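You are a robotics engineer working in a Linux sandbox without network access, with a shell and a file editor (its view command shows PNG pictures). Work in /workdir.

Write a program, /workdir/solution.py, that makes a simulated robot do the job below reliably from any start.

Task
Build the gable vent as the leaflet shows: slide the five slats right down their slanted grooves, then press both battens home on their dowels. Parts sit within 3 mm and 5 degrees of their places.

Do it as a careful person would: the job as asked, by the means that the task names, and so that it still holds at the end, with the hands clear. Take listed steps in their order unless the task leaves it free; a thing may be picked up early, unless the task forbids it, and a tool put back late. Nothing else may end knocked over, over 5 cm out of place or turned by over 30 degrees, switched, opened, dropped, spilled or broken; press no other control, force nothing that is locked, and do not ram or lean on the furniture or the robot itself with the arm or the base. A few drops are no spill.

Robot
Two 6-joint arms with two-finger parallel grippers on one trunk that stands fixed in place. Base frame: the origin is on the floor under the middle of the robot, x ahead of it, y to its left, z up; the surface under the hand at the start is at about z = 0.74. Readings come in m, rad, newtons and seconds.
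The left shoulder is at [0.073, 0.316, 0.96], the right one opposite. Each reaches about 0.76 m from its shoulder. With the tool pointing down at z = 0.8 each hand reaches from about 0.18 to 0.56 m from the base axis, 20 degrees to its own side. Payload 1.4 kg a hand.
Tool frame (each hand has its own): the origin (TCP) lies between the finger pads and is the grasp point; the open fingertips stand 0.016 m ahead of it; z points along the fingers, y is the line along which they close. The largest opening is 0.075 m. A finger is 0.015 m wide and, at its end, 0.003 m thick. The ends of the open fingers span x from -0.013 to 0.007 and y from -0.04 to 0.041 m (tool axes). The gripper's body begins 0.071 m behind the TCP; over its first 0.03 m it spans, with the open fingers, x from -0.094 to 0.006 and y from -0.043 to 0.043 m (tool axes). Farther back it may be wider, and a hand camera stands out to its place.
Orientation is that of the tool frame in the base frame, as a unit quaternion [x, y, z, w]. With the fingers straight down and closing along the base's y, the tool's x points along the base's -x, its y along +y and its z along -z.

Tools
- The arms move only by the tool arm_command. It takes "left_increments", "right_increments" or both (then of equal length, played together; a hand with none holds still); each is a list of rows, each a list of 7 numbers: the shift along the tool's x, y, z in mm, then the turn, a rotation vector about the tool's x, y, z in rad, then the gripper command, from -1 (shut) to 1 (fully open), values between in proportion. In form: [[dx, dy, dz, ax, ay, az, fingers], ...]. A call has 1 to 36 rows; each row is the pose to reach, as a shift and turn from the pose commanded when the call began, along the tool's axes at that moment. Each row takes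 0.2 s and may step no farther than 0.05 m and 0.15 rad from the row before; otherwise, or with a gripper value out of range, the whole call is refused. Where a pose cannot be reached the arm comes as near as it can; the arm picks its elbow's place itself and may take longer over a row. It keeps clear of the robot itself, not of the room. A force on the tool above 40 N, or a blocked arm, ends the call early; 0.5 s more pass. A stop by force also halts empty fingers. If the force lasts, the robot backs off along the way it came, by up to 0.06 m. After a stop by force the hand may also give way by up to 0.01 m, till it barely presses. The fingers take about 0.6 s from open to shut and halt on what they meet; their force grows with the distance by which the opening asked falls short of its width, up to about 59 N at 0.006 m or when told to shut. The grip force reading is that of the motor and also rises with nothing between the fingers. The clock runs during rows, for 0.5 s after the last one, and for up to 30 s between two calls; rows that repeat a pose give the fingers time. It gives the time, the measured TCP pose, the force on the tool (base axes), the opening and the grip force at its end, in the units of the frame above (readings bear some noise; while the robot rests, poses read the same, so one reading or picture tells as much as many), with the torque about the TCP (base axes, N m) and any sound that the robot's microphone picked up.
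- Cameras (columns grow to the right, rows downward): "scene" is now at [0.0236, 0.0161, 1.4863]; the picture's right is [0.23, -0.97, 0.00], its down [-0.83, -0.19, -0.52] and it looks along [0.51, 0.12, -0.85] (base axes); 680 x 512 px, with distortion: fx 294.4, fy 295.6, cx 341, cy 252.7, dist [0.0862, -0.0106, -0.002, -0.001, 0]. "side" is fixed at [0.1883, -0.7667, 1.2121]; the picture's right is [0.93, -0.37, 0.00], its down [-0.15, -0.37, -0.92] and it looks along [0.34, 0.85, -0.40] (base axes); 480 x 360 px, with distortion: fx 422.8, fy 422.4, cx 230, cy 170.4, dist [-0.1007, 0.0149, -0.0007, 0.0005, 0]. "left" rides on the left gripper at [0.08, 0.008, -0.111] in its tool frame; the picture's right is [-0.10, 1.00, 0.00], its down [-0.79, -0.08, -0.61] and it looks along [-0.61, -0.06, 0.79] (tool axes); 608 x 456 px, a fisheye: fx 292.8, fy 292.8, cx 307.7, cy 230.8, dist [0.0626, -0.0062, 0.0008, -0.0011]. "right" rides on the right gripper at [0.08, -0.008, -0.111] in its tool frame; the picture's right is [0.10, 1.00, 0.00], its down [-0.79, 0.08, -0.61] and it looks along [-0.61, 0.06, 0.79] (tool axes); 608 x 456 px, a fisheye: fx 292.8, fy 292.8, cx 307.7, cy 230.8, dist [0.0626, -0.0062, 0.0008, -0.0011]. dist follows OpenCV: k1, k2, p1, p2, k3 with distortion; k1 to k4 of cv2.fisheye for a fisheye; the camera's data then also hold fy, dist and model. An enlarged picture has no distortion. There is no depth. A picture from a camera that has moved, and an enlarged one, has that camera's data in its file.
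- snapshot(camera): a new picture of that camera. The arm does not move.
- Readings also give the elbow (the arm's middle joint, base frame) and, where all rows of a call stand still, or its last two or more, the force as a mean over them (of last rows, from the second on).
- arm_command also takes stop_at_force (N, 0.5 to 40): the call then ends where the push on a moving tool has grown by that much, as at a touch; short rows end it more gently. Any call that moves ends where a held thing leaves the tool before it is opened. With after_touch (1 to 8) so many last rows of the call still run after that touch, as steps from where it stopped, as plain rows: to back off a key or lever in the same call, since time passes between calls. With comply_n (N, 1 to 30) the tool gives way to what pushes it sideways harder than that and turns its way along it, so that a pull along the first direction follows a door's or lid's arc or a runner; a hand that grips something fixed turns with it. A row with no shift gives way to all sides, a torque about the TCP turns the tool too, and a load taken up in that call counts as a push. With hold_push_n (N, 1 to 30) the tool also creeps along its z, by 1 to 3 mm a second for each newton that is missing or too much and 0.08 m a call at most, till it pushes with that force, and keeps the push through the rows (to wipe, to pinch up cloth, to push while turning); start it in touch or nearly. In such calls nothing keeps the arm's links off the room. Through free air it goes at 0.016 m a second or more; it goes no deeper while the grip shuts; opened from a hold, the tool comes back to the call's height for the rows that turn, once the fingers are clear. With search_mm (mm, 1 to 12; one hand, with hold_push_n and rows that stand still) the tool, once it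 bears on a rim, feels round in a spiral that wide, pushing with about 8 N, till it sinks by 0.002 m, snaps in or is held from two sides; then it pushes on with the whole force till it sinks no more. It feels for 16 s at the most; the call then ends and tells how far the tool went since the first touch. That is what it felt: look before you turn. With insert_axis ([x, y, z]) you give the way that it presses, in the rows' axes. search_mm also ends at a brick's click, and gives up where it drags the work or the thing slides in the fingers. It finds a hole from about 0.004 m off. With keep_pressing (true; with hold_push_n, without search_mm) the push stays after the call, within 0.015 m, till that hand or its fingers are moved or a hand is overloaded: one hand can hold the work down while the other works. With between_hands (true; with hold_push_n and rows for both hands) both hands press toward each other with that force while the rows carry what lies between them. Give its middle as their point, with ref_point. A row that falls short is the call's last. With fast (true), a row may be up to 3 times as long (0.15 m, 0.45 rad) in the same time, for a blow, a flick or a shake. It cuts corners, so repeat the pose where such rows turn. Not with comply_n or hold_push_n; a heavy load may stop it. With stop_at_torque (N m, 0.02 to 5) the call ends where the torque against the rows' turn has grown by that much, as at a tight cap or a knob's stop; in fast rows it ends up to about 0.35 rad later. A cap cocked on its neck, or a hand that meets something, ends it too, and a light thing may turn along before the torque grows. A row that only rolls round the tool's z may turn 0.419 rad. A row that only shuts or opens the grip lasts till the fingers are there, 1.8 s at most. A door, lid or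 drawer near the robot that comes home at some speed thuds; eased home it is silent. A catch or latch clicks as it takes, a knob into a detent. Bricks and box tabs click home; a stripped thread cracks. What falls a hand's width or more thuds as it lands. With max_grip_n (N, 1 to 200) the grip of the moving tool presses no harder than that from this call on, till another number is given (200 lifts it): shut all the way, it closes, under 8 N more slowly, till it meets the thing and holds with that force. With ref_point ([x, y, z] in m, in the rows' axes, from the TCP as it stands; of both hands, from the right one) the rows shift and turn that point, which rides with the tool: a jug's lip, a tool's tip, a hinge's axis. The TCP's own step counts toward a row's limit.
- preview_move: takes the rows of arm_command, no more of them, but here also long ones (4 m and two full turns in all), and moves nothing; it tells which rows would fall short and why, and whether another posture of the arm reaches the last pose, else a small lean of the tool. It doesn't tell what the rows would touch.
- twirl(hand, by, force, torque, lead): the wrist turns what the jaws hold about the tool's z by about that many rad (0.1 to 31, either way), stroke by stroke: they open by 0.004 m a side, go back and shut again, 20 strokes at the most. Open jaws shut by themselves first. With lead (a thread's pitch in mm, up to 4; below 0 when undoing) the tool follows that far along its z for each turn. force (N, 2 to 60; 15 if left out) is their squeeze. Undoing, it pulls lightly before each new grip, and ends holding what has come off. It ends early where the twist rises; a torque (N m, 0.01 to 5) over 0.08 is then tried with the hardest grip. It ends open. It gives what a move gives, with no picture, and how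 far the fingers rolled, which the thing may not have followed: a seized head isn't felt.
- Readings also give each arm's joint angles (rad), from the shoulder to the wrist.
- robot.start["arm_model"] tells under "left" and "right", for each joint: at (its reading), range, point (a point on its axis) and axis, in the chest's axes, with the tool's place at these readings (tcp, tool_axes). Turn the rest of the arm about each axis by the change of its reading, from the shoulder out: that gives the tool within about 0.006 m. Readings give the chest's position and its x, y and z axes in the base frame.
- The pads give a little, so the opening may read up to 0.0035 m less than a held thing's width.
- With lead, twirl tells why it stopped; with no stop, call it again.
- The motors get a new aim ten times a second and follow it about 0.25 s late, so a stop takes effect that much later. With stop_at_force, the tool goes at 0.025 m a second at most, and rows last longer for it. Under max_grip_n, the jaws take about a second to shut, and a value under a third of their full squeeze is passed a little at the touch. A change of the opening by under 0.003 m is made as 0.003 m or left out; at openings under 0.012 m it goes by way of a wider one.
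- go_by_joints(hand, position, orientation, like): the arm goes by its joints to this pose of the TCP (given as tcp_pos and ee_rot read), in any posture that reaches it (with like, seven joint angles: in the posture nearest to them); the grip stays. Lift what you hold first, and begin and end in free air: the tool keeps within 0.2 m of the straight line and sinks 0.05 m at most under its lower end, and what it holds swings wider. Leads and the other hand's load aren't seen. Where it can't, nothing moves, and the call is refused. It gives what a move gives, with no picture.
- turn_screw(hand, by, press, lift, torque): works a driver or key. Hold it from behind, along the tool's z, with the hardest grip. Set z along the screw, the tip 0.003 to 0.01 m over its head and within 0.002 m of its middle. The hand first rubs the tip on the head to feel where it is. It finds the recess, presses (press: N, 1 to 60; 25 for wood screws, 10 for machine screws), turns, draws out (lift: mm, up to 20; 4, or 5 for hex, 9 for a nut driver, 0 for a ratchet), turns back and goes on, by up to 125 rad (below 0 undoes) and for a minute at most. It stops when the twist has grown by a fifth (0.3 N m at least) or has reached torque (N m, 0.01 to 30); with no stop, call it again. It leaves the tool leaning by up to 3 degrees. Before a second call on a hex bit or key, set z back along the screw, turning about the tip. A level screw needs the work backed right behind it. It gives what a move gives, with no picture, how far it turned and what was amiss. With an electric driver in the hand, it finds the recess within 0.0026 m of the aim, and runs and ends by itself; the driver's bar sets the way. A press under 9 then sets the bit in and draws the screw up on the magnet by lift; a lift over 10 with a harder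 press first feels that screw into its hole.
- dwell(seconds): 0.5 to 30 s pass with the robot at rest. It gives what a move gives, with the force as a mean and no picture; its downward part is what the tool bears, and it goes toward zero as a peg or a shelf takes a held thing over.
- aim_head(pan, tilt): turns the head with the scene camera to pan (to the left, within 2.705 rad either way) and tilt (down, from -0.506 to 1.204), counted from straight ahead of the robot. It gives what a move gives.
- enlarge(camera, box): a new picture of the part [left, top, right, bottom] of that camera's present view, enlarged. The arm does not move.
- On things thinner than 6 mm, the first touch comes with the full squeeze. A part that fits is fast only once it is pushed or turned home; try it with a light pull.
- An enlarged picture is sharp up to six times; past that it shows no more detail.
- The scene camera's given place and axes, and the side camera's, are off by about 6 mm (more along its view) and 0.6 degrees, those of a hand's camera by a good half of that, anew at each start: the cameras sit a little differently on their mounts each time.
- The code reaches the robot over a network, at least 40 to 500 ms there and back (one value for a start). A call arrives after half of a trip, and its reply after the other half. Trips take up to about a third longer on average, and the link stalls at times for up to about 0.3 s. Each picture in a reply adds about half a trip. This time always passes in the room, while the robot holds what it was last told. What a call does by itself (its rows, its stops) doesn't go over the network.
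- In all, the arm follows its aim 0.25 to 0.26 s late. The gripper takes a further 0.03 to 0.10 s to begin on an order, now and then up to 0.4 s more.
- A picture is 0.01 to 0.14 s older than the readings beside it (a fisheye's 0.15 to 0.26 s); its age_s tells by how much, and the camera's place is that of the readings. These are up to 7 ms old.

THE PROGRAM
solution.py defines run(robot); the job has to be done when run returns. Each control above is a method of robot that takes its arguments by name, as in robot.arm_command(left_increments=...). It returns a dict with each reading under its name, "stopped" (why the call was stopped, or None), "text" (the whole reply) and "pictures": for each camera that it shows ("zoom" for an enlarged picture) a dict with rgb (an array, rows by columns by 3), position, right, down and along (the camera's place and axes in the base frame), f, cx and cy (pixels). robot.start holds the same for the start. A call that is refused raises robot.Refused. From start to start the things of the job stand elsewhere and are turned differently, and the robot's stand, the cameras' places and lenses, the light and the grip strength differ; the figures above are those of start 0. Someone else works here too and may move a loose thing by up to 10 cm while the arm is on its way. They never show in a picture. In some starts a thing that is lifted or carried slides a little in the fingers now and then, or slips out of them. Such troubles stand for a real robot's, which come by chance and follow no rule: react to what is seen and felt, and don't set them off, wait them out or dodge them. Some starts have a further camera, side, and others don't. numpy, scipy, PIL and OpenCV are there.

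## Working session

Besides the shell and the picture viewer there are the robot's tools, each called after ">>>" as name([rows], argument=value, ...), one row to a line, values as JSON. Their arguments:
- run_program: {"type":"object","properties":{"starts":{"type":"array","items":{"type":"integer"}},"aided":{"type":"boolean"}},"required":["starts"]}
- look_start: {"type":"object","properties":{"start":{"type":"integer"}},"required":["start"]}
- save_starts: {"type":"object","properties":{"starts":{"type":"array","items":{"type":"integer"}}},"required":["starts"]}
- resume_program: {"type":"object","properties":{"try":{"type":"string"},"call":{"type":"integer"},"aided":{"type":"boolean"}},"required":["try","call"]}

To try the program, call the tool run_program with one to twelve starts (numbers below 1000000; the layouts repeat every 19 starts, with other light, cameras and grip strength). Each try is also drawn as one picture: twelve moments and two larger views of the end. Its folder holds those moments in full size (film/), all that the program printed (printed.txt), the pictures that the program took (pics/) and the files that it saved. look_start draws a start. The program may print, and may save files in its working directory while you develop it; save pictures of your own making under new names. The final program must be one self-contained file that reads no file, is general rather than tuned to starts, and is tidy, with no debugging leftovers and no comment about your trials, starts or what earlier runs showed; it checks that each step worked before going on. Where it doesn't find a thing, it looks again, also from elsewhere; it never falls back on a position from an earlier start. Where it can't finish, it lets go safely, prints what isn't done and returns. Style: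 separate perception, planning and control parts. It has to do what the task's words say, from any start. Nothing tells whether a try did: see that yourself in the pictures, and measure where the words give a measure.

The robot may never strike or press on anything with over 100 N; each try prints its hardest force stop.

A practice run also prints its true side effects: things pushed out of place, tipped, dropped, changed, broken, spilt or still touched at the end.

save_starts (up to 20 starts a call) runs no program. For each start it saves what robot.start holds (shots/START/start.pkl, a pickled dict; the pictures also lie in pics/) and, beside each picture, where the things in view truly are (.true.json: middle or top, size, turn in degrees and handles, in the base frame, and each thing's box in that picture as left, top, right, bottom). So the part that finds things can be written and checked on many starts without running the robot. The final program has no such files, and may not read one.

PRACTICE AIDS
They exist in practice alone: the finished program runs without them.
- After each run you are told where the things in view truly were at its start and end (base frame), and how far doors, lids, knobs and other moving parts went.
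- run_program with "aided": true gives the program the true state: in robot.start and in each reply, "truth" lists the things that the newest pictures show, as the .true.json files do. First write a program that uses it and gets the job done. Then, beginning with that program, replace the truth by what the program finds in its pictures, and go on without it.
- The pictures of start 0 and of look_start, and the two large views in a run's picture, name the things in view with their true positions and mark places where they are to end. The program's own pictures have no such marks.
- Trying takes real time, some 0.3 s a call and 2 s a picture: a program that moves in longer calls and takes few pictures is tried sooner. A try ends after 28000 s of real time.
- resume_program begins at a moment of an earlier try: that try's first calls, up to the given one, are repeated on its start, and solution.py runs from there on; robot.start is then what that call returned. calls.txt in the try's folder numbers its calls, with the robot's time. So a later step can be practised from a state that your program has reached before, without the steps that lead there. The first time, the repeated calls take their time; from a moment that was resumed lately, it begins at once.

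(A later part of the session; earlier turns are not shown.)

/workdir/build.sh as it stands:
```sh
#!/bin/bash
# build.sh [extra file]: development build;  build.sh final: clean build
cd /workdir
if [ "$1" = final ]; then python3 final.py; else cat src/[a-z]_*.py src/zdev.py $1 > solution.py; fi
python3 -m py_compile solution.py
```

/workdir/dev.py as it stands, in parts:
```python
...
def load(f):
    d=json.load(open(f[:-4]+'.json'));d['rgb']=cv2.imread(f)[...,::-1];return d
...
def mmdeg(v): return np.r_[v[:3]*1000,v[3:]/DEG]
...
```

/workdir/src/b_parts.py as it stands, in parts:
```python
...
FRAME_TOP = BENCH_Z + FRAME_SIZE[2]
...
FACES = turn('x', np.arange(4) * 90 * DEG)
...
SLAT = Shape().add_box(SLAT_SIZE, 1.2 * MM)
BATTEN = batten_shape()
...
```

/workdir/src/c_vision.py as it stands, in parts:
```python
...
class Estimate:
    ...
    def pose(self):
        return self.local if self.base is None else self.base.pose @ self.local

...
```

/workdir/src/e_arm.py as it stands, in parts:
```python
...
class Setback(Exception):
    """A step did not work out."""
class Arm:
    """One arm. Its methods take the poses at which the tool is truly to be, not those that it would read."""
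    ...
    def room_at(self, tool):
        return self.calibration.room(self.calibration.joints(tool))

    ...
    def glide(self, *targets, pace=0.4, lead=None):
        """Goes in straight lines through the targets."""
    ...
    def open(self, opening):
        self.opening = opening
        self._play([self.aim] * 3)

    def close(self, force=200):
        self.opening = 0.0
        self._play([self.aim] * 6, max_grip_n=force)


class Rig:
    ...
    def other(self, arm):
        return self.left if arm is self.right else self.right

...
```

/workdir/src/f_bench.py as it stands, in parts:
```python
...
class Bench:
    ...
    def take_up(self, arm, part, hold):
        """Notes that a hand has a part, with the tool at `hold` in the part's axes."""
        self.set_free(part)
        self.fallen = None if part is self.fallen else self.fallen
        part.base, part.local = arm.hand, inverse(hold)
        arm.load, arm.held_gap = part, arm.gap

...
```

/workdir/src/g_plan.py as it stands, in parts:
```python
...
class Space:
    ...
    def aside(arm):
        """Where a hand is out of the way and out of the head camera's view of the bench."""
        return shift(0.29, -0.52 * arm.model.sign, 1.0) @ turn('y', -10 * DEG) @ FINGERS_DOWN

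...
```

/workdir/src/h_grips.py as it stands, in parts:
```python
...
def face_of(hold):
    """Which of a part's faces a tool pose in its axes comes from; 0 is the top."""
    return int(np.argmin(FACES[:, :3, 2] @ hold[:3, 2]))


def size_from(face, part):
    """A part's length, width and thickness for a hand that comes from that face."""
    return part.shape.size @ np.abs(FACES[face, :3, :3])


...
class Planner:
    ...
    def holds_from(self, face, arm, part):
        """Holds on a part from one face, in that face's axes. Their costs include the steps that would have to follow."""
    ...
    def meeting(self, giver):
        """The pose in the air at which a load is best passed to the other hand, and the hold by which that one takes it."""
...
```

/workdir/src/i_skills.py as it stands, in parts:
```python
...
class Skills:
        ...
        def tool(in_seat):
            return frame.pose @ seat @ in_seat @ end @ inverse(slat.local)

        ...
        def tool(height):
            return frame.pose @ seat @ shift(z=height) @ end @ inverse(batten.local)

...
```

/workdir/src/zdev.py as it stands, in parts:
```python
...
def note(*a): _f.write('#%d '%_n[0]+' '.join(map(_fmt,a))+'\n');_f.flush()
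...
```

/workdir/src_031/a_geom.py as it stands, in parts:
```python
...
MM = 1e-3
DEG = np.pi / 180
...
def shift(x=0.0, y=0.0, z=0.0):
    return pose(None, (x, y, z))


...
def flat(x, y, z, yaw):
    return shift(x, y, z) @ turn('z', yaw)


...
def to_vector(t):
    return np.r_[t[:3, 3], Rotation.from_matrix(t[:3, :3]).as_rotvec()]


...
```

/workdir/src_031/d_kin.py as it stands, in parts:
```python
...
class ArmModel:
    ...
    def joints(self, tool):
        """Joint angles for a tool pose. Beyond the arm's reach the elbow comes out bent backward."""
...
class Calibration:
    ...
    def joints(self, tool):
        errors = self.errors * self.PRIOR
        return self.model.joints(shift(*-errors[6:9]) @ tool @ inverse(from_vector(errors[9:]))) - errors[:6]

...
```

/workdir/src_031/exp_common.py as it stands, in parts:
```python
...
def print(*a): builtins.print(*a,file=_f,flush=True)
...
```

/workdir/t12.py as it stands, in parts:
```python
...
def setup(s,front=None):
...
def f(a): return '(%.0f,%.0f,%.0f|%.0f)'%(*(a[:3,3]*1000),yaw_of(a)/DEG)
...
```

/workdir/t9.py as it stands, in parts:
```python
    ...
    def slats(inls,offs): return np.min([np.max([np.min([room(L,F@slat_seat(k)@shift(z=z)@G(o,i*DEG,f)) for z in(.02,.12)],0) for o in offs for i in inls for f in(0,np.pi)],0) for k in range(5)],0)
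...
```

```bash
cd /workdir && cat src/i_skills.py
```

```text
# =============================================================================
# Control: taking, carrying and fitting the parts
# =============================================================================

DOWN_TO_BENCH = 4 * MM   # the fingertips go right down beside a flat part, which leaves them little to hold
SLAT_PUSHES = (8, 12)
FEELING = 7              # newtons with which a batten feels for its dowels
PRESSES = (20, 28, 35)   # newtons, tried in turn until it snaps home
ON_THE_DOWELS = DOWEL_HEIGHT - 3 * MM   # an end that is lower than this has its dowel in its hole


def ends(part, seat, half_length):
    """Where the two ends of a part lie from their places in a seat, in the seat's axes."""
    offsets = np.array([(half_length, 0, 0), (-half_length, 0, 0)])
    local = inverse(seat) @ part.pose
    return apply(local, offsets * np.sign(local[0, 0])) - offsets


class Skills:
    """The single steps of the job. Each one checks its result and raises Setback if that isn't right."""

    def __init__(self, rig, bench, space):
        self.rig, self.bench, self.space = rig, bench, space

    def go(self, arm, target):
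        path = self.space.route(arm, target)
        if path is None:
            self.step_aside(self.rig.other(arm))
            path = self.space.route(arm, target)
        if path is None:
            raise Setback(f'the {arm.side} arm finds no free way')
        arm.travel(path)

    def step_aside(self, arm):
        path = self.space.route(arm, self.space.aside(arm))
        if path is not None and apart(arm.pose, self.space.aside(arm))[0] > 0.03:
            arm.travel(path)

    def withdraw(self, arm):
        """Draws a hand that is down among the parts back along its fingers."""
        depth = THINGS_TOP + 30 * MM - arm.pose[2, 3]
        if depth > 0:
            arm.glide(self.space.above(arm, arm.pose @ shift(z=-min(depth, 40 * MM)), max(depth - 30 * MM, 0)), lead=arm.free_lead)

    def look_from(self, arm, spot, toward, distance=0.27, **wishes):
        """Takes a hand camera to where it sees a spot well. Returns whether there was such a place."""
        for target in itertools.islice(self.space.viewpoints(arm, spot, toward, distance, **wishes), 4):
            path = self.space.route(arm, target)
            if path is not None:
                arm.travel(path)
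                return True
        return False

    def sights(self, spots):
        """What a camera should see to tell where some spots lie on the frame."""
        corners = box_corners((-0.12, -0.14, 5 * MM), (0.12, 0.14, 5 * MM))[::2]
        rim = np.vstack([corners, (corners + corners[[1, 3, 0, 2]]) / 2])
        return [(spot, 0.35) for spot in spots] + [(point, 0.12) for point in apply(self.bench.frame.pose, rim)]

    def observe(self, worker, tools, spots, toward):
        """Brings a hand to the first of the tool poses at which it is to work, and the other one's camera to watch."""
        observer, work = self.rig.other(worker), worker.calibration.joints(np.array(tools))
        self.go(worker, tools[0])
        keep_clear = [(estimate.pose, solid) for joints in work for estimate, solid in worker.solids(joints)]
        keep_clear += self.space.partner(observer)[len(worker.solids()):]
        if not any(self.look_from(observer, spots.mean(0), toward, landmarks=self.sights(spots), keep_clear=keep_clear, berth=berth)
                   and worker.may_follow(work) for berth in (45 * MM, 28 * MM, 80 * MM)):
            self.step_aside(observer)
        self.bench.inspect(self.rig.arms, self.bench.frame, [(worker.load, SLID)] if worker.load else [])

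    def grip(self, arm, part, hold, width, loose=(), deeper=0.0):
        """Puts the open fingers round a part and shuts them."""
        root, is_held = part.base if part.base is self.bench.rack else part, self.bench.is_held(part)
        spread = ASKEW if is_held or part is self.bench.fallen else NUDGED
        poised = hold @ shift(z=-6 * MM)
        arm.opening = opening_for(width)
        self.go(arm, part.pose @ hold @ APPROACH if is_held else self.space.above(arm, part.pose @ hold, 60 * MM))
        self.bench.inspect([arm], root, [(root, spread)])
        if is_held or arm.opening < width + PLAY / 2:
            arm.settle(part.pose @ hold @ shift(z=-30 * MM), within=3 * MM)
            self.bench.inspect([arm], root, [(root, spread)])
            arm.settle(part.pose @ poised @ shift(z=-3 * MM), within=1.0 * MM)
        else:
            arm.glide(part.pose @ hold @ shift(z=-30 * MM), part.pose @ poised)
            self.bench.inspect([arm], root, loose)
        if apart(arm.pose, part.pose @ poised)[0] > 11 * MM:
            raise Setback(f'something is in the way of the {arm.side} hand')
        arm.settle(part.pose @ hold, within=1.8 * MM)
        if deeper:
            arm.glide(part.pose @ hold @ shift(z=deeper))
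        arm.close()
        if not max(width - 8 * MM, 4 * MM) < arm.gap < width + 3 * MM:
            arm.open(opening_for(width))
            raise Setback(f'the {arm.side} hand missed its grip')

    def take(self, arm, part, hold, loose=()):
        """Takes hold of a slat or a batten, which comes to lie square between the fingers."""
        _, width, thickness = size_from(face_of(hold), part)
        self.grip(arm, part, hold, width, loose, DOWN_TO_BENCH if thickness < 20 * MM else 0.0)
        side = max(FACES[face_of(hold)] @ EITHER_END, key=lambda side: side[:3, 1] @ hold[:3, 1])
        tool = inverse(part.pose @ side) @ arm.pose
        lean = np.arctan2(-tool[0, 2], -tool[2, 2])
        self.bench.take_up(arm, part, side @ shift(tool[0, 3], 0, tool[2, 3]) @ turn('y', lean) @ FINGERS_DOWN)

    def pick_up(self, arm, part, hold, rise, loose=()):
        self.take(arm, part, hold, loose)
        lifted = shift(z=30 * MM) @ arm.pose
        arm.glide(lifted, self.space.above(arm, lifted, rise - 30 * MM))

    def hand_over(self, giver, place, hold):
        """Brings a load to a pose in the air, where the other hand takes it by the given hold."""
        taker, part = self.rig.other(giver), giver.load
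        self.step_aside(taker)
        self.go(giver, place @ inverse(part.local))
        self.take(taker, part, hold)
        giver.open(opening_for(giver.gap))
        giver.glide(giver.pose @ APPROACH)
        self.step_aside(giver)

    def set_down(self, arm, base, local):
        """Stands the held part on the bench or in the rack."""
        part, width = arm.load, arm.gap
        place = local if base is None else base.pose @ local
        self.go(arm, self.space.above(arm, place @ inverse(part.local), 70 * MM))
        self.bench.look([arm], [(part, IN_HAND)])
        arm.settle(shift(z=35 * MM) @ place @ inverse(part.local))
        rest = arm.lead
        arm.glide(shift(z=-3 * MM) @ place @ inverse(part.local), pace=0.15)
        if part.pose[2, 3] > place[2, 3] + 12 * MM:
            raise Setback('the part does not go down where it is to stand')
        arm.follow([arm.joints], lead=rest)
        self.bench.put_down(part, base, local)
        arm.open(width + PLAY)
        self.withdraw(arm)

    def slide_rack(self, slat, hold, distance):
        """Slides the rack along its length by a slat that stands in it. Returns how far it has gone."""
        arm, rack = self.rig.left, self.bench.rack
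        self.grip(arm, slat, hold, SLAT_SIZE[1], [(slat, IN_SLOT)])
        start, grip, rest = rack.pose, inverse(rack.pose) @ arm.pose, arm.lead
        goal = start @ shift(y=distance + 5 * MM * np.sign(distance)) @ grip
        arm.glide(goal, pace=0.25)
        arm.settle(goal, within=4 * MM, tries=2)
        arm.glide(arm.pose @ inverse(grip) @ shift(y=-5 * MM * np.sign(distance)) @ grip, lead=rest)
        rack.local = start @ shift(y=(inverse(start) @ arm.pose)[1, 3] - grip[1, 3])
        arm.open(SLAT_SIZE[1] + PLAY)
        self.withdraw(arm)
        self.bench.inspect([arm], rack, [(rack, on_bench(6 * MM, 2 * DEG))], again=False)
        return (inverse(start) @ rack.pose)[1, 3]

    def move_frame(self, arm, hold, way):
        """Takes the frame by a wall and lifts or slides it along the given poses."""
        frame = self.bench.frame
        self.step_aside(self.rig.other(arm))
        self.grip(arm, frame, hold, WALL)
        rest = arm.lead
        self.bench.take_up(arm, frame, inverse(frame.pose) @ arm.pose)
        try:
            if way[0][2, 3] > FRAME_TOP:
                arm.glide(way[0] @ hold, pace=0.25)
                arm.settle(way[0] @ hold, within=4 * MM, tries=3)
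            arm.glide(*(place @ hold for place in way[1:]), pace=0.4)
            arm.settle(way[-1] @ hold, within=4 * MM, tries=2)
            note('carried', frame); truths('frame')
        finally:
            if not arm.has_dropped():
                arm.glide(level(frame.pose, FRAME_TOP) @ hold, pace=0.2, lead=rest)
                self.bench.put_down(frame, None, level(frame.pose, FRAME_TOP))
                arm.open(WALL + PLAY)
        self.withdraw(arm)
        self.bench.inspect([arm], frame, [(frame, on_bench(8 * MM, 3 * DEG))], again=False)

    def align(self, worker, seat, pose_in_seat, within):
        """Brings the held part to a pose in a seat of the frame, by sight of both hand cameras."""
        part, frame = worker.load, self.bench.frame
        for _ in range(4):
            worker.settle(frame.pose @ seat @ pose_in_seat @ inverse(part.local), within)
            if self.bench.belies(self.bench.inspect(self.rig.arms, frame, [(part, IN_HAND)]), part, 0.58):
                raise Setback('the held part is not to be made out')
            miss = ends(part, frame.pose @ seat @ pose_in_seat, 0.12)
            note('align', (miss / MM).ravel())
            if np.abs(miss * (1, 1, 0.6)).max() < 1.4 * within:
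                return
        if np.abs(miss).max() > 5 * MM:
            raise Setback(f'the {worker.side} hand does not come to rest where it should')

    def insert_slat(self, groove, end):
        """Slides the held slat down its grooves. One end goes in first and shows the other its way."""
        arm, frame, seat = self.rig.left, self.bench.frame, slat_seat(groove)
        slat = arm.load

        def tool(in_seat):
            return frame.pose @ seat @ in_seat @ end @ inverse(slat.local)

        release = release_height(groove, end @ inverse(slat.local))
        side = np.sign(apply(inverse(frame.pose), self.rig.right.model.base)[0])
        mouths = apply(frame.pose @ seat, [(x, 4 * MM, 50 * MM) for x in (-0.11, 0.11)])
        first, *entry = (slat_entry(side, *stage) for stage in SLAT_ENTRY)
        self.observe(arm, [tool(shift(z=POISED)), tool(first), tool(shift(z=release))], mouths,
                     frame.pose[:3, :3] @ (0.5 * side, 0.45, 1))
        self.align(arm, seat, first @ end, 1.1 * MM)
        rest = arm.lead
        arm.glide(*map(tool, entry), pace=0.12)
        self.bench.inspect(self.rig.arms, frame, [(slat, IN_HAND)])
        places = ends(slat, frame.pose @ seat, SLAT_SIZE[0] / 2)
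        note('entered', (places / MM).ravel())
        if np.any(np.abs(places) > np.array([7, 5, 64]) * MM):
            arm.glide(tool(shift(z=POISED)), pace=0.25, lead=rest)
            raise Setback('the slat did not find its grooves')
        arm.glide(tool(shift(z=release)), pace=0.2)
        self.bench.put_down(slat, frame, seat)
        arm.open(SLAT_RELEASE_OPENING)
        arm.glide(arm.pose @ shift(z=-60 * MM))

    def heights(self, part):
        """Looks how far the two ends of a fitted part stand over its seat."""
        frame, seat = self.bench.frame, self.bench.seat(part)
        half_length, spread = (SLAT_SIZE[0] / 2, IN_GROOVE) if part.shape is SLAT else (DOWEL_Y, ON_DOWELS)
        is_near = any(apart(arm.pose, part.pose)[0] < 0.2 for arm in self.rig.arms)
        for arm in (None,) * is_near + self.rig.arms:
            if arm is not None:
                spots = apply(frame.pose @ seat, [(x, 0, 20 * MM) for x in (-half_length, half_length)])
                self.step_aside(self.rig.other(arm))
                self.look_from(arm, spots.mean(0), unit(arm.model.base - spots.mean(0)) * 0.6 + AXES[2],
                               landmarks=self.sights(spots))
            part.local = seat
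            scene = self.bench.inspect(self.rig.arms, frame, [(part, spread)])
            share = scene.support([part])[0]
            if part.shape is SLAT and share < 0.8:
                self.bench.try_places(scene, part, [(frame, seat @ shift(z=35 * MM), HALF_IN)], share + 0.05)
            places = ends(part, frame.pose @ seat, half_length)
            note('heights', places[:, 2] / MM, *scene.support([part]))
            if self.bench.bears_out(scene, [part], least=0.5):
                return places[:, 2]
        self.bench.lose(part)
        raise Setback('a fitted part is not to be seen in its seat')

    def push_home(self, part, arm, tool):
        """Pushes a fitted part down to its seat with shut fingertips, the tool at the given pose in the part's axes."""
        frame, seat, snaps = self.bench.frame, self.bench.seat(part), self.rig.snaps
        arm.opening = 0.0
        self.observe(arm, [shift(z=40 * MM) @ part.pose @ shift(z=15 * MM) @ tool, frame.pose @ seat @ tool],
                     (part.pose @ tool)[None, :3, 3], AXES[2])
        arm.settle(part.pose @ shift(z=15 * MM) @ tool)
        self.bench.inspect(self.rig.arms, frame, [(part, IN_HAND)])
        arm.settle(part.pose @ shift(z=10 * MM) @ tool)
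        rest, start = arm.lead, arm.pose
        arm.glide(part.pose @ tool, frame.pose @ seat @ shift(z=-6 * MM) @ tool, pace=0.15)
        for force in SLAT_PUSHES if part.shape is SLAT else PRESSES:
            if self.rig.snaps == snaps:
                arm.press(-force * (frame.pose @ seat)[:3, 2], rest)
        arm.glide(start, lead=rest)
        self.withdraw(arm)

    def seek_dowels(self, arm, seat, places, width):
        """Sweeps those ends of the held batten that still stand on top of their dowels to and fro, keeping the push."""
        high, start, targets = places[:, 2] > ON_THE_DOWELS, inverse(seat) @ arm.pose, []
        pattern = ((0, 1), (0, -1), (0, 0)) + ((0.6, 0), (0.6, 1), (-0.6, 1), (-0.6, -1), (0.6, -1), (0, 0)) * bool(high.all())
        for along, across in np.array(pattern) * width:
            moves = high * (across * -np.sign(places[high, 1].mean()) - places[:, 1])
            targets.append(seat @ shift(along - high.all() * places[:, 0].mean(), moves.mean())
                           @ turn('z', (moves[0] - moves[1]) / (2 * DOWEL_Y)) @ start)
        arm.glide(*targets, pace=0.08)

    def place_batten(self, stile, end):
        """Sets the held batten on its dowels and presses it down."""
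        arm, frame, seat = self.rig.right, self.bench.frame, batten_seat(stile)
        batten = arm.load

        def tool(height):
            return frame.pose @ seat @ shift(z=height) @ end @ inverse(batten.local)

        holes = apply(frame.pose @ seat, [(x, 0, 30 * MM) for x in (-DOWEL_Y, DOWEL_Y)])
        outward = unit((self.rig.left.model.base - holes.mean(0)) * (1, 1, 0))
        self.observe(arm, [tool(45 * MM), tool(0), tool(-25 * MM)], holes, 0.6 * outward + AXES[2])
        self.align(arm, seat, shift(z=DOWEL_HEIGHT + 5 * MM) @ end, 0.8 * MM)
        rest, snaps = arm.lead, self.rig.snaps
        arm.glide(tool(DOWEL_HEIGHT - 5 * MM), pace=0.08)
        for sweep in (6 * MM, 10 * MM, None):
            arm.bear(-FEELING * AXES[2], rest)
            self.bench.inspect(self.rig.arms, frame, [(batten, IN_HAND)])
            places = ends(batten, frame.pose @ seat, DOWEL_Y)
            note('entered', (places / MM).ravel()); truths('batten')
            is_astray = np.abs(places[:, :2]).max() > 9 * MM
            if places[:, 2].max() < ON_THE_DOWELS and not is_astray:
                break
            if sweep is None or is_astray:
                arm.glide(tool(30 * MM), pace=0.25, lead=rest)
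                raise Setback('the batten did not find its dowels')
            self.seek_dowels(arm, frame.pose @ seat, places, sweep)
        for force in PRESSES:
            if self.rig.snaps == snaps:
                arm.press(-force * AXES[2], rest)
        arm.follow([arm.joints], lead=rest)
        if self.rig.snaps == snaps:
            self.bench.inspect(self.rig.arms, frame, [(batten, IN_HAND)])
            note('silent', ends(batten, frame.pose @ seat, DOWEL_Y)[:, 2] / MM); truths('batten')
            if ends(batten, frame.pose @ seat, DOWEL_Y)[:, 2].mean() < 3 * MM:
                arm.glide(tool(40 * MM), pace=0.25, lead=rest)
                batten.local = batten.local @ FACES[2]
                raise Setback('the batten goes right down without snapping home, so it is upside down')
        self.bench.put_down(batten, frame, seat)
        arm.open(BATTEN_SIZE[1] + 16 * MM)
        self.withdraw(arm)
```

```bash
cd /workdir && cat src/j_job.py src/zdev.py inj2.py
```

```text
# =============================================================================
# The job
# =============================================================================

class Job:
    """Keeps track of what is left to do and picks the next step from the state of things."""

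    PATIENCE = 28   # steps, good or bad, that one part may take
    REMEDIES = {3: 'move the frame', 5: 'take a new hold', 7: 'move the frame'}   # by the number of setbacks in a row

    def __init__(self, robot):
        self.rig = Rig(robot)
        self.bench = Bench(self.rig)
        self.space = Space(self.bench)
        self.planner = Planner(self.space)
        self.skills = Skills(self.rig, self.bench, self.space)
        self.home = []        # the parts that have been seen to sit right
        self.snaps_then = 0   # snaps heard up to the last of them
        self.steps = 0        # steps taken since then
        self.pushed = None    # the part that was last given a push
        self.rack_shift = 0.0
        self.calibrated, self.upset = False, False
        self.trouble, self.remedy = 'no step made headway', None

    def prepare(self):
        for arm in self.rig.arms:
            arm.travel([arm.calibration.joints(self.space.aside(arm))])
        self.bench.aim_head()
        self.bench.survey()
        self.bench.measure_front()
        note('front', self.bench.front, self.bench.found); truths('frame', 'rack', 'batten')

    def search(self):
        """Looks for what is missing with the hand cameras, from place to place over the bench."""
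        bench = self.bench
        for y in (0.1, 0.4, -0.1, -0.4):
            arm = self.rig.left if y > 0 else self.rig.right
            self.skills.look_from(arm, np.array([bench.front + 0.22, y, BENCH_Z]), (-0.6, 0, 1), 0.38)
            pictures = bench.look([arm], learn=False).pictures
            for root in bench.missing():
                bench.seek(root, pictures, also=[] if bench.found else [arm.hand])
            self.skills.step_aside(arm)
            if not bench.missing():
                return
        raise Setback('not all parts are to be found')

    def search_fallen(self):
        """Looks from several sides at the place where a part has fallen, or on later tries near it."""
        bench, (left, right) = self.bench, self.rig.arms
        spot = bench.fallen.pose[:3, 3] + 0.15 * self.space.whims(3) * (1, 1, 0)
        pictures = [bench.head_picture(spot[:2] - 0.24, spot[:2] + 0.24).freeze()]
        for arm, toward in ((left, (-0.3, 0.8, 1)), (right, (-0.3, -0.8, 1)), (left if spot[1] > 0 else right, (0.2, 0, 1))):
            self.skills.step_aside(self.rig.other(arm))
            if self.skills.look_from(arm, spot, toward, 0.33):
                pictures += [picture.freeze() for picture in bench.look([arm], learn=False).pictures]
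        if not bench.find_fallen(pictures, spot):
            raise Setback('a fallen part is not to be found')
        truths('batten' if bench.fallen and bench.fallen.shape is BATTEN else 'slat')

    def calibrate(self):
        """Lets each hand camera see the parts from a few places, which shows how its arm truly stands."""
        bench = self.bench
        for arm, things in ((self.rig.left, [bench.frame, bench.rack]), (self.rig.right, [bench.frame, bench.battens[0]])):
            for thing in things:
                self.skills.look_from(arm, thing.pose[:3, 3], unit(arm.model.base - thing.pose[:3, 3]) * 0.7 + AXES[2], 0.33)
                if not bench.find(thing, bench.look([arm]).pictures, 0.13):
                    raise Setback('a thing is not where it was')
        self.calibrated = True

    def step(self):
        if self.bench.front is None:
            return self.prepare()
        if self.upset:
            return self.recover()
        if self.bench.missing():
            return self.search_fallen() if self.bench.missing() == [self.bench.fallen] else self.search()
        if not self.calibrated:
            return self.calibrate()
        remedy, self.remedy = self.remedy, None
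        free = [arm for arm in self.rig.arms if arm.load is None]
        grooves, stiles = self.bench.empty_grooves(), self.bench.empty_stiles()
        for part in self.bench.fitted():
            if part not in self.home:
                return self.check(part)
        if self.bench.fallen is not None:
            arm, hold = self.planner.picking_up(self.bench.fallen)
            note('pick up', arm.side, md(to_vector(hold)))
            return self.skills.pick_up(arm, self.bench.fallen, hold, 70 * MM)
        for arm in self.rig.arms:
            if arm.load is not None and not self.planner.is_ready(arm):
                return self.pass_on(arm)
        if remedy == 'take a new hold' and len(free) < 2:
            return self.park_loads()
        move = self.planner.frame_move(free, grooves, stiles, thrifty=self.rack_shift == 0 and len(free) == 2,
                                       elsewhere=remedy == 'move the frame')
        if move is not None:
            self.skills.move_frame(*move)
            note('frame', self.bench.frame); truths('frame')
        elif grooves:
            self.fit_slat(grooves[0]) if self.rig.left.load else self.fetch_slat(grooves[0])
        else:
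            batten, stile = self.planner.next_batten(stiles)
            self.fit_batten(stile) if self.rig.right.load else self.fetch_batten(batten, stile)

    def pass_on(self, giver):
        """Hands a load over, in one or two passes, till the right arm for it has it by its top.
        The top of a part that has fallen is a matter of choice: not the face that the giver covers."""
        part = giver.load
        if face_of(inverse(part.local)) == 0:
            part.local = part.local @ FACES[2]
        self.skills.hand_over(giver, *self.planner.meeting(giver))

    def slide_rack(self, distance):
        self.rack_shift += self.skills.slide_rack(*self.planner.rack_handle(distance), distance)
        note('rack', distance, self.rack_shift, self.bench.rack); truths('rack')

    def fetch_slat(self, groove):
        """Takes the farthest slat, drawing the rack nearer if need be. The last slat serves to push the rack back."""
        *others, slat = self.bench.racked()
        pull = self.planner.rack_pull(groove) if others else self.rack_shift * (self.rack_shift < -25 * MM)
        if pull:
            return self.slide_rack(-pull)
        hold = cheapest(*self.planner.slat_holds(slat.pose, groove))
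        note('take slat', md(to_vector(hold)))
        self.skills.pick_up(self.rig.left, slat, hold, 95 * MM, [(slat, IN_SLOT)])

    def fit_slat(self, groove):
        self.skills.insert_slat(groove, cheapest(EITHER_END, self.planner.slat_fitting(self.bench.frame.pose[None], groove)[0, 0]))

    def fetch_batten(self, batten, stile):
        hold = self.planner.batten_hold(batten, stile)
        note('take batten', md(to_vector(hold)))
        self.skills.pick_up(self.rig.right, batten, hold, 100 * MM)

    def fit_batten(self, stile):
        self.skills.place_batten(stile, cheapest(EITHER_END, self.planner.batten_fitting(self.bench.frame.pose[None], stile)[0, 0]))

    def check(self, part):
        """Ticks a fitted part off if it is seen to be home, or else gives it a push."""
        heights = self.skills.heights(part)
        seated(self.bench.fitted()[part]) if part.shape is SLAT else truths('batten')
        if part.shape is SLAT:
            allowed = 4.0 * MM if part is self.pushed else 2.8 * MM
        else:
            allowed = 3.5 * MM if self.rig.snaps > self.snaps_then else 1.0 * MM
        if heights.max() < allowed:
            part.local = self.bench.seat(part)
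            self.home.append(part)
            self.snaps_then, self.steps, self.space.setbacks, self.planner.goals = self.rig.snaps, 0, 0, []
        else:
            self.skills.push_home(part, *self.planner.pushing(part, heights))
            self.pushed = part

    def park_loads(self):
        for arm in self.rig.arms:
            if arm.load is not None:
                self.skills.set_down(arm, *self.planner.parking(arm))

    def stand_clear(self):
        for arm in sorted(self.rig.arms, key=lambda arm: -arm.pose[2, 3]):
            if arm.has_dropped():
                self.bench.lose(arm.load)
            if arm.load is None and arm.opening < arm.gap - 3 * MM:
                arm.open(arm.gap + 18 * MM)
            self.skills.withdraw(arm)
            self.skills.step_aside(arm)

    def recover(self):
        self.stand_clear()
        self.bench.survey()
        self.upset = False

    def tidy_up(self):
        """Leaves nothing in the hands, the rack in its place and the hands clear."""
        self.stand_clear()
        self.park_loads()
        if self.rack_shift < -25 * MM and self.bench.racked():
            self.slide_rack(-self.rack_shift)
        self.stand_clear()

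    def attempt(self, action):
        """Returns whether the action worked. If not, the next step is to get the hands clear and take stock."""
        try:
            action()
        except Exception as trouble:
            note('SETBACK', trouble); traced(trouble)
            self.space.setbacks += 1
            self.upset, self.remedy, self.trouble = True, self.REMEDIES.get(self.space.setbacks), trouble
            return False
        return True

    def left_to_do(self):
        """How many slats and how many battens are not known to be home."""
        return [sum(part not in self.home for part in parts) for parts in (self.bench.slats, self.bench.battens)]

    def do(self):
        while any(self.left_to_do()) and self.steps < self.PATIENCE:
            self.steps += 1
            self.attempt(self.step)
        if any(self.left_to_do()):
            print('Not done: {} of the slats and {} of the battens are not home ({}).'.format(*self.left_to_do(), self.trouble))
        if not any(self.attempt(self.tidy_up) for _ in range(3)):
            print(f'Not done: clearing the hands ({self.trouble}).')


def run(robot):
    Job(robot).do()

# ---- development only
import pickle,time as _time
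_f=open('out.txt','w');_n=[0];_B=[None];_T=[{}]
np.set_printoptions(precision=1,suppress=True,linewidth=200,sign=' ')
def _name(b):
    B=_B[0]
    if b is B.frame: return 'frame'
    if b is B.rack: return 'rack'
    if b in B.slats: return 'slat%d'%B.slats.index(b)
    if b in B.battens: return 'batten%d'%B.battens.index(b)
    return 'est'
def md(v): return np.r_[v[:3]*1000,v[3:]/DEG]
def _fmt(a):
    if isinstance(a,Body): return _name(a)+'@'+_fmt(a.pose)
    if isinstance(a,np.ndarray) and a.shape==(4,4): return '(%.0f,%.0f,%.0f|%.1f)'%(*(a[:3,3]*1000),yaw_of(a)/DEG)
    if isinstance(a,(float,np.floating)): return '%.3g'%a
    if isinstance(a,(list,tuple)): return '['+' '.join(map(_fmt,a))+']'
    return str(a)
def note(*a): _f.write('#%d '%_n[0]+' '.join(map(_fmt,a))+'\n');_f.flush()
def overlay(scene,pic,S=1.5):
    im=cv2.resize(np.clip(pic.rgb[...,::-1],0,255).astype('u1'),None,fx=S,fy=S,interpolation=cv2.INTER_CUBIC)
    for o in scene.outlines(None,[pic]):
        o.measure(2)
        for p,a in zip(o.pixels,o.agreement()):
            cv2.circle(im,tuple((((p+.5)*S-.5)*16).astype(int)),12,(0,255,0) if a>.5 else (255,0,255),-1,cv2.LINE_AA,4)
    return im
def watch(scene,arms,placed,estimates):
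    B=_B[0]
    s=' '.join('%s:%s'%(_name(e),'/'.join('%.2f(%d)'%scene.support(B.riders(e),[p]) for p in scene.pictures)) for e in estimates if B.riders(e))
    note('look',*['%s%s%s'%(a.side[0],'' if a in placed else '?',md(to_vector(inverse(a.hand.prior)@a.pose))) for a in arms],s)
    ims=[overlay(scene,p) for p in scene.pictures];H=min(i.shape[0] for i in ims)
    cv2.imwrite('look%03d.jpg'%_n[0],np.hstack([i[:H] for i in ims]),[cv2.IMWRITE_JPEG_QUALITY,88])
_call=Rig.call
def _logged(self,control,**k):
    r=_call(self,control,**k);_n[0]+=1
    if 'truth' in r: _T[0]=r['truth']
    heard=[l for l in r['text'].split('\n') if 'heard' in l or 'short' in l]
    if control=='preview_move' and not heard: return r
    if r.get('stopped') or heard: note('  !',control,r.get('stopped'),*heard)
    if 'hold_push_n' in k: note('  press',r['text'].split('time_s')[0][:600].replace('\n',' '),r['right_ft_force'],r['left_ft_force'])
    return r
Rig.call=_logged
_init=Bench.__init__
def _init2(self,rig): _B[0]=self;_init(self,rig)
Bench.__init__=_init2
def truths(*names):
    for t in _T[0]:
        if any(n in t['name'] for n in names): note('   truth',t['name'],str(t['centre']),t['yaw'],t['tilt'])
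def seated(k):
    fr=[t for t in _T[0] if t['name']=='vent frame']
    if not fr: return
    F=flat(*fr[0]['centre'][:2],FRAME_TOP,fr[0]['yaw']*DEG)@slat_seat(k)
    c=[(apply(inverse(F),t['centre'])*1000,t['tilt']) for t in _T[0] if t['name']=='cedar slat']
    if c: note('   truth seat',*min(c,key=lambda x:np.linalg.norm(x[0])))
_recover=Job.recover
def _recover2(self,*a,**k):
    r=self.rig.robot;self.rig.robot=None;w=self.bench.wide_view;self.bench.wide_view=None
    class P(pickle._Pickler):
        def persistent_id(s,o): return ('cls',o.__name__) if isinstance(o,type) and o.__name__ in globals() and globals()[o.__name__] is o and o.__module__==Job.__module__ else None
    try: P(open('state%03d.pkl'%_n[0],'wb'),2).dump(self)
    except Exception as e: note('pickle failed',e)
    self.rig.robot=r;self.bench.wide_view=w
    return _recover(self,*a,**k)
Job.recover=_recover2
_watch=watch
def watch(scene,arms,placed,estimates):
    _watch(scene,arms,placed,estimates)
    B=_B[0]
    with open('scenes.pkl','ab') as f:
        pickle.dump(dict(n=_n[0],cams=[(a.side,p.camera.pose,a.pose,a.reading,a.gap) for a,p in zip(arms,scene.pictures)],
          bodies=[(_name(b),b.pose,None if b.base is None else 'hand' if B.is_held(b) else _name(b.base)) for b in scene.bodies],
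          screens=[(e.pose,s.corners) for e,s in scene.pictures[0].screens]),f)
def traced(e):
    if not isinstance(e,Setback):
        import traceback;note('Traceback',''.join(traceback.format_exception(e))[-1500:])
def dump(bench,pictures,spot):
    pickle.dump(dict(spot=spot,fallen=_name(bench.fallen),truth=_T[0],bodies=[(_name(b),b.pose) for b in bench.bodies()],
      pictures=[dict(rgb=np.clip(p.rgb+.5,0,255).astype('u1'),f=p.focal[0],fy=p.focal[1],cx=p.centre[0],cy=p.centre[1],model=p.model,dist=p.dist,camera=p.camera.pose,
        screens=[(e.pose,s.corners) for e,s in p.screens]) for p in pictures]),open('fallen%03d.pkl'%_n[0],'wb'))

# ---- fault injection (development only): battens fall on their way
_cnt=[0];_rng=np.random.default_rng()
_travel=Arm.travel
def _travel2(self,path):
    if self.load is not None and self.load.shape is BATTEN:
        _cnt[0]+=1
        if _cnt[0] in(1,2,4,5):
            u=_rng.uniform(.35,1.);k=int(u*len(path));P=[self.joints,*path];k=min(k,len(path)-1)
            _travel(self,list(path[:k])+[P[k]+(u*len(path)-k)*(P[k+1]-P[k])])
            note('INJECTED DROP',u,self.load)
            self.open(self.gap+14*MM);load,self.load=self.load,None
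            self.glide(self.pose@shift(z=-25*MM));self.close();self.load=load
            truths('batten');raise Setback('injected')
    return _travel(self,path)
Arm.travel=_travel2
```

```bash
cd /workdir && cat dev.py t12.py show.sh brief.sh; ls runs/030_start71 | head -80 | tr '\n' ' '; ls runs/*/state*.pkl | tail -20
```

```text
import os,json,pickle,glob,time
os.environ['OMP_NUM_THREADS']='1';os.environ['OPENBLAS_NUM_THREADS']='1'
_src=''.join(open(f).read() for f in sorted(glob.glob('/workdir/src/[a-z]_*.py')))
open('/workdir/lib.py','w').write(_src)
from lib import *
np.set_printoptions(precision=2,suppress=True,linewidth=200)
def truth(s):
    T={}
    for f in glob.glob(f'shots/{s}/pics/*.true.json'):
        for t in json.load(open(f))['things']: T[(t['name'],tuple(t['centre']))]=t
    return [t for k,t in sorted(T.items())]
def tp(t): return flat(*t['centre'],t['yaw']*DEG)
def load(f):
    d=json.load(open(f[:-4]+'.json'));d['rgb']=cv2.imread(f)[...,::-1];return d
def draw(scene,pic,S=2,bodies=None):
    im=cv2.resize(np.clip(pic.rgb[...,::-1],0,255).astype('u1'),None,fx=S,fy=S,interpolation=cv2.INTER_CUBIC)
    for o in scene.outlines(bodies,[pic]):
        o.measure(2)
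        for p,a in zip(o.pixels,o.agreement()):
            cv2.circle(im,tuple((((p+.5)*S-.5)*16).astype(int)),int(10*S),(0,255,0) if a>.5 else (255,0,255),-1,cv2.LINE_AA,4)
    return im
def tile(ims,cols,out='v/a.png'):
    H=max(i.shape[0] for i in ims);W=max(i.shape[1] for i in ims);rows=(len(ims)+cols-1)//cols
    M=np.zeros((rows*H,cols*W,3),np.uint8)
    for k,i in enumerate(ims): M[(k//cols)*H:(k//cols)*H+i.shape[0],(k%cols)*W:(k%cols)*W+i.shape[1]]=i
    cv2.imwrite(out,M)
def mmdeg(v): return np.r_[v[:3]*1000,v[3:]/DEG]
def rpose(r,s): return pose(Rotation.from_quat(r[s+'_ee_rot']).as_matrix(),r[s+'_tcp_pos'])
import lib
lib.dump=lib.note=lambda *a:None;lib.truths=lambda *a:None;lib.watch=lambda *a:None
def state(f):
    class U(pickle._Unpickler):
        def persistent_load(s,p): return getattr(lib,p[1])
        def load_newobj(s):
            args=s.stack.pop();cls=s.stack.pop();s.append(cls.__new__(cls,*args))
    J=U(open(f,'rb')).load();B=J.bench;B.frame.shape=FRAME;B.rack.shape=RACK
    for b in B.slats: b.shape=SLAT
    for b in B.battens: b.shape=BATTEN
    for a in J.rig.arms: a.may_follow=lambda p:True
    return J
def f(a): return '(%.0f,%.0f,%.0f|%.0f)'%(*(a[:3,3]*1000),yaw_of(a)/DEG)
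from dev import *
import lib,sys
lib.note=lambda *a:None
FR=dict(zip(range(19),[0]*19))
def setup(s,front=None):
    class R:
        start=pickle.load(open(f'shots/{s}/start.pkl','rb'))
    rig=Rig(R)
    Bench._lens_place=staticmethod(lambda arm,data:Estimate(inverse(arm.reading)@reported_place(data),base=arm.hand))
    B=Bench(rig);T=truth(s)
    g=lambda n:[t for t in T if t['name']==n]
    t=g('vent frame')[0];B.frame.local=flat(*t['centre'][:2],FRAME_TOP,t['yaw']*DEG)
    t=g('slat rack')[0];B.rack.local=flat(*t['centre'][:2],RACK_SLAT_Z,t['yaw']*DEG)
    for b,t in zip(B.battens,g('cedar batten')): b.local=flat(*t['centre'],(t['yaw']+90)*DEG)
    B.found=[B.frame,B.rack,*B.battens]
    d=R.start['pictures']['scene'];B.wide_view=Picture(d,Estimate(reported_place(d)));B.measure_front()
    S=Space(B);return rig,B,S,Planner(S)
def f(a): return '(%.0f,%.0f,%.0f|%.0f)'%(*(a[:3,3]*1000),yaw_of(a)/DEG)
if __name__=='__main__':
  for s in map(int,sys.argv[1:]) if sys.argv[1:] else range(19):
    rig,B,S,P=setup(s);t0=time.time();out='%d front %.3f %s'%(s,B.front,f(B.frame.pose))
    def mv(gr,st):
        global out;P.goals=[]
        for i in range(4):
            m=P.frame_move(rig.arms,gr,st)
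            if m is None: break
            out+=' ->%s%s%s'%(m[0].side[0],np.round(m[1][:2,3]*1000).astype(int),f(m[2][-1]));B.frame.local=flat(*m[2][-1][:2,3],FRAME_TOP,yaw_of(m[2][-1]))
    mv([4,3,2,1,0],[-1,1])
    F=B.frame.pose[None]
    out+=' slat %.2f %.2f'%(P.slat_fitting(F,4).min(),P.slat_fitting(F,0).min())
    fit=P.slat_fitting(F,4)[0].min(1)-SLAT_HOLDS[1]
    pull=P.rack_pull(4);out+=' pull %.0f (%.2f)'%(pull*1000,P.slat_holds(B.rack.pose@shift(y=-pull)@B.slats[4].local,4)[1].min())
    for k,b in enumerate(B.slats): b.base=B.frame;b.local=slat_seat(k)
    st=[-1,1];bt=list(B.battens)
    while st:
        mv([],st)
        b,k=P.next_batten(st);c=min(x[2][0] for x in P.batten_costs(B.frame.pose[None],st) if x[0] is b and x[1]==k);out+=' bat %d %.2f'%(k,c)
        st.remove(k);bt.remove(b);b.base=B.frame;b.local=batten_seat(k)
    print(out,'%.0fs'%(time.time()-t0),flush=True)
#!/bin/bash
# show.sh run [from call] [width]: condensed log
f=$(ls -d /workdir/runs/$1* | tail -1)/out.txt
grep -v -E "^#[0-9]+ (look|    glide|align)|preview_move" $f | awk -v n=${2:-0} '{c=substr($1,2)+0; if(c>=n)print}' | cut -c1-${3:-150} | head -${4:-60}
#!/bin/bash
# brief.sh run prefix: only the unusual lines of every start
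for d in /workdir/runs/$1*; do echo "== $(basename $d) calls $(wc -l < $d/calls.txt) refused $(grep -c preview_move $d/out.txt) moves $(grep -c ' frame frame' $d/out.txt) rack $(grep -cE '^#[0-9]+ rack ' $d/out.txt) h: $(grep -E '^#[0-9]+ heights' $d/out.txt | sed 's/.*\[//;s/\].*//' | awk '{printf "%s ", ($1>$2?$1:$2)}') press: $(grep -E '^#[0-9]+ press' $d/out.txt | awk -F'[][]' '{split($2,a," ");printf "%s ",a[3]}') entries $(grep -c entered $d/out.txt)"; grep -E "SETBACK|  ! arm|Traceback" $d/out.txt | grep -v "None heard: snap" | cut -c1-${2:-140} | head -${3:-6}; tail -3 $d/printed.txt 2>/dev/null | cut -c1-200; done
calls.txt film film.png look011.jpg look014.jpg look018.jpg look021.jpg look024.jpg look026.jpg look035.jpg look038.jpg look040.jpg look052.jpg look056.jpg look059.jpg look064.jpg look068.jpg look070.jpg look081.jpg look086.jpg look090.jpg look095.jpg look099.jpg look101.jpg look112.jpg look118.jpg look121.jpg look126.jpg look130.jpg look132.jpg look143.jpg look147.jpg look150.jpg look155.jpg look159.jpg look161.jpg look169.jpg look172.jpg look174.jpg look186.jpg look190.jpg look193.jpg look198.jpg look202.jpg look204.jpg look219.jpg look225.jpg look231.jpg look237.jpg look241.jpg look248.jpg look254.jpg look256.jpg look265.jpg look268.jpg look270.jpg look289.jpg look291.jpg look300.jpg look303.jpg look305.jpg look324.jpg look326.jpg look337.jpg look343.jpg look349.jpg look353.jpg look357.jpg look368.jpg out.txt pics printed.txt scenes.pkl solution.py state274.pkl state314.pkl runs/028_start9/state445.pkl
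runs/028_start9/state458.pkl
runs/028_start9/state470.pkl
runs/028_start9/state483.pkl
runs/029_start57/state230.pkl
runs/029_start58/state207.pkl
runs/029_start61/state275.pkl
runs/029_start61/state308.pkl
runs/029_start62/state032.pkl
runs/029_start62/state241.pkl
runs/029_start63/state025.pkl
runs/029_start64/state030.pkl
runs/029_start66/state245.pkl
runs/029_start67/state306.pkl
runs/029_start67/state340.pkl
runs/029_start68/state259.pkl
runs/030_start33/state066.pkl
runs/030_start70/state056.pkl
runs/030_start71/state274.pkl
runs/030_start71/state314.pkl
```

```bash
cd /workdir && cat > t35.py <<'E'
from t12 import *
for s in (0,1,3,8,12):
    rig,B,S,P=setup(s)
    for a in rig.arms:
        a.joints=a.calibration.joints(S.aside(a));a.hand.local=a.calibration.tool(a.joints)
    B.frame.local=flat(.46,0,FRAME_TOP,-90*DEG)
    for part in (B.battens[0],B.slats[4]):
        keep=part.base,part.local
        for giver in rig.arms:
            for face in (1,2):
                for k in (0,4,9):
                    tools,costs=P.holds_from(face,giver,part)
                    hold=FACES[face]@tools[k]
                    giver.gap=size_from(face,part)[1]
                    B.take_up(giver,part,hold)
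                    t0=time.time()
                    try:
                        pl,h=P.meeting(giver);taker=rig.other(giver)
                        r='%s face %d %s room %.2f %.2f'%(f(pl),face_of(h),mmdeg(to_vector(h))[:3],giver.room_at(pl@hold),taker.room_at(pl@h))
                    except Setback as e: r=str(e)
                    print(s,'slat' if part.shape is SLAT else 'batten',giver.side,face,mmdeg(to_vector(hold))[:3],'->',r,'%.1fs'%(time.time()-t0),flush=True)
                    giver.load=None;giver.gap=.075
        part.base,part.local=keep
        if part.base is None: B.found.append(part)
    break
E
python3 t35.py
```

```text
Traceback (most recent call last):
  File "/workdir/t35.py", line 18, in <module>
    pl,h=P.meeting(giver);taker=rig.other(giver)
         ~~~~~~~~~^^^^^^^
  File "/workdir/lib.py", line 1765, in meeting
    note('meeting', giver.side, costs[i, j], place, md(to_vector(given)), md(to_vector(hold)))
                                                    ^^
NameError: name 'md' is not defined. Did you mean: 'id'?
```

```bash
cd /workdir && echo 'lib.md=mmdeg;lib.seated=lib.traced=lambda *a:None' >> dev.py && python3 t35.py
```

```text
0 batten left 1 [-60. -12.   0.] -> (360,-100,940|-150) face 0 [60. -0. 13.] room 0.38 0.77 0.2s
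0 batten left 1 [ 60. -12.   0.] -> (360,0,940|-150) face 0 [-30.   0.  13.] room 0.27 0.44 0.2s
0 batten left 1 [ 85. -12.   0.] -> (360,100,940|-150) face 0 [ 0.  0. 13.] room 0.38 0.56 0.1s
0 batten left 2 [-60.  -0. -13.] -> (480,-100,940|180) face 0 [ 0.  0. 13.] room 0.43 0.42 0.1s
0 batten left 2 [ 60.  -0. -13.] -> (480,0,940|0) face 0 [ 0.  0. 13.] room 0.49 0.39 0.2s
0 batten left 2 [ 85.  -0. -13.] -> (480,-100,940|180) face 0 [ 0.  0. 13.] room 0.39 0.42 0.1s
0 batten right 1 [  0. -12.   0.] -> (360,0,940|150) face 2 [-85.  -0. -13.] room 0.36 0.49 0.2s
0 batten right 1 [-40. -12.   0.] -> (360,0,940|120) face 2 [ 60.   0. -13.] room 0.33 0.66 0.1s
0 batten right 1 [-80. -12.   0.] -> (360,100,940|150) face 2 [ 60.   0. -13.] room 0.41 0.69 0.1s
0 batten right 2 [  0.  -0. -13.] -> (360,100,940|0) face 1 [-85. -12.   0.] room 0.73 0.74 0.4s
0 batten right 2 [-40.  -0. -13.] -> (420,0,940|60) face 1 [ 60. -12.   0.] room 0.65 0.74 0.1s
0 batten right 2 [-80.  -0. -13.] -> (360,-100,940|0) face 1 [ 60. -12.   0.] room 0.76 0.66 0.1s
0 slat left 1 [  0.   -16.25   0.  ] -> (360,-100,940|0) face 2 [-60.  -0. -31.] room 0.96 0.71 0.2s
0 slat left 1 [-40.   -16.25   0.  ] -> (360,-100,940|-30) face 2 [ 60.  -0. -31.] room 0.67 0.97 0.2s
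0 slat left 1 [-80.   -16.25   0.  ] -> (480,100,940|-30) face 2 [ 60.  -0. -31.] room 0.88 0.51 0.2s
0 slat left 2 [  0.  -0. -31.] -> (360,-100,940|0) face 3 [-60.    16.25  -0.  ] room 0.69 0.84 0.1s
0 slat left 2 [-40.  -0. -31.] -> (480,100,940|-60) face 2 [ 85.  -0. -31.] room 0.93 0.58 0.1s
0 slat left 2 [-80.  -0. -31.] -> (420,100,940|-60) face 2 [ 85.  -0. -31.] room 0.50 0.51 0.2s
0 slat right 1 [-60.   -16.25   0.  ] -> the hands find no place to meet 1.0s
0 slat right 1 [ 60.   -16.25   0.  ] -> (420,100,940|0) face 0 [ 0.  0. 31.] room 0.96 0.57 0.1s
0 slat right 1 [ 85.   -16.25   0.  ] -> (360,100,940|0) face 0 [ 0.  0. 31.] room 0.63 0.82 0.1s
0 slat right 2 [-60.  -0. -31.] -> (480,100,940|180) face 0 [ 0.  0. 31.] room 0.40 0.31 0.1s
0 slat right 2 [ 60.  -0. -31.] -> (480,0,1000|0) face 0 [ 0.  0. 31.] room 0.49 0.49 0.1s
0 slat right 2 [ 85.  -0. -31.] -> (480,100,1000|180) face 0 [ 0.  0. 31.] room 0.56 0.31 0.1s
```

```bash
cd /workdir && cat > inj3.py <<'E'

# ---- fault injection (development only): parts fall on their way
_cnt={};_rng=np.random.default_rng();_left={'slat':{1,4},'batten':{1,3}}
_travel=Arm.travel
def _travel2(self,path):
    if self.load is not None and self.load.shape in(SLAT,BATTEN) and 'fit_' in ''.join(f.name for f in __import__('traceback').extract_stack()):
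        kind='slat' if self.load.shape is SLAT else 'batten'
        _cnt[kind]=_cnt.get(kind,0)+1
        if _cnt[kind] in _left[kind]:
            u=_rng.uniform(.1,1.);k=int(u*len(path));P=[self.joints,*path];k=min(k,len(path)-1)
            _travel(self,list(path[:k])+[P[k]+(u*len(path)-k)*(P[k+1]-P[k])])
            note('INJECTED DROP',u,self.load)
            self.open(self.gap+14*MM);load,self.load=self.load,None
            self.glide(self.pose@shift(z=-25*MM));self.close();self.load=load
            raise Setback('injected')
    return _travel(self,path)
Arm.travel=_travel2
E
./build.sh inj3.py
```

```text
(no output)
```

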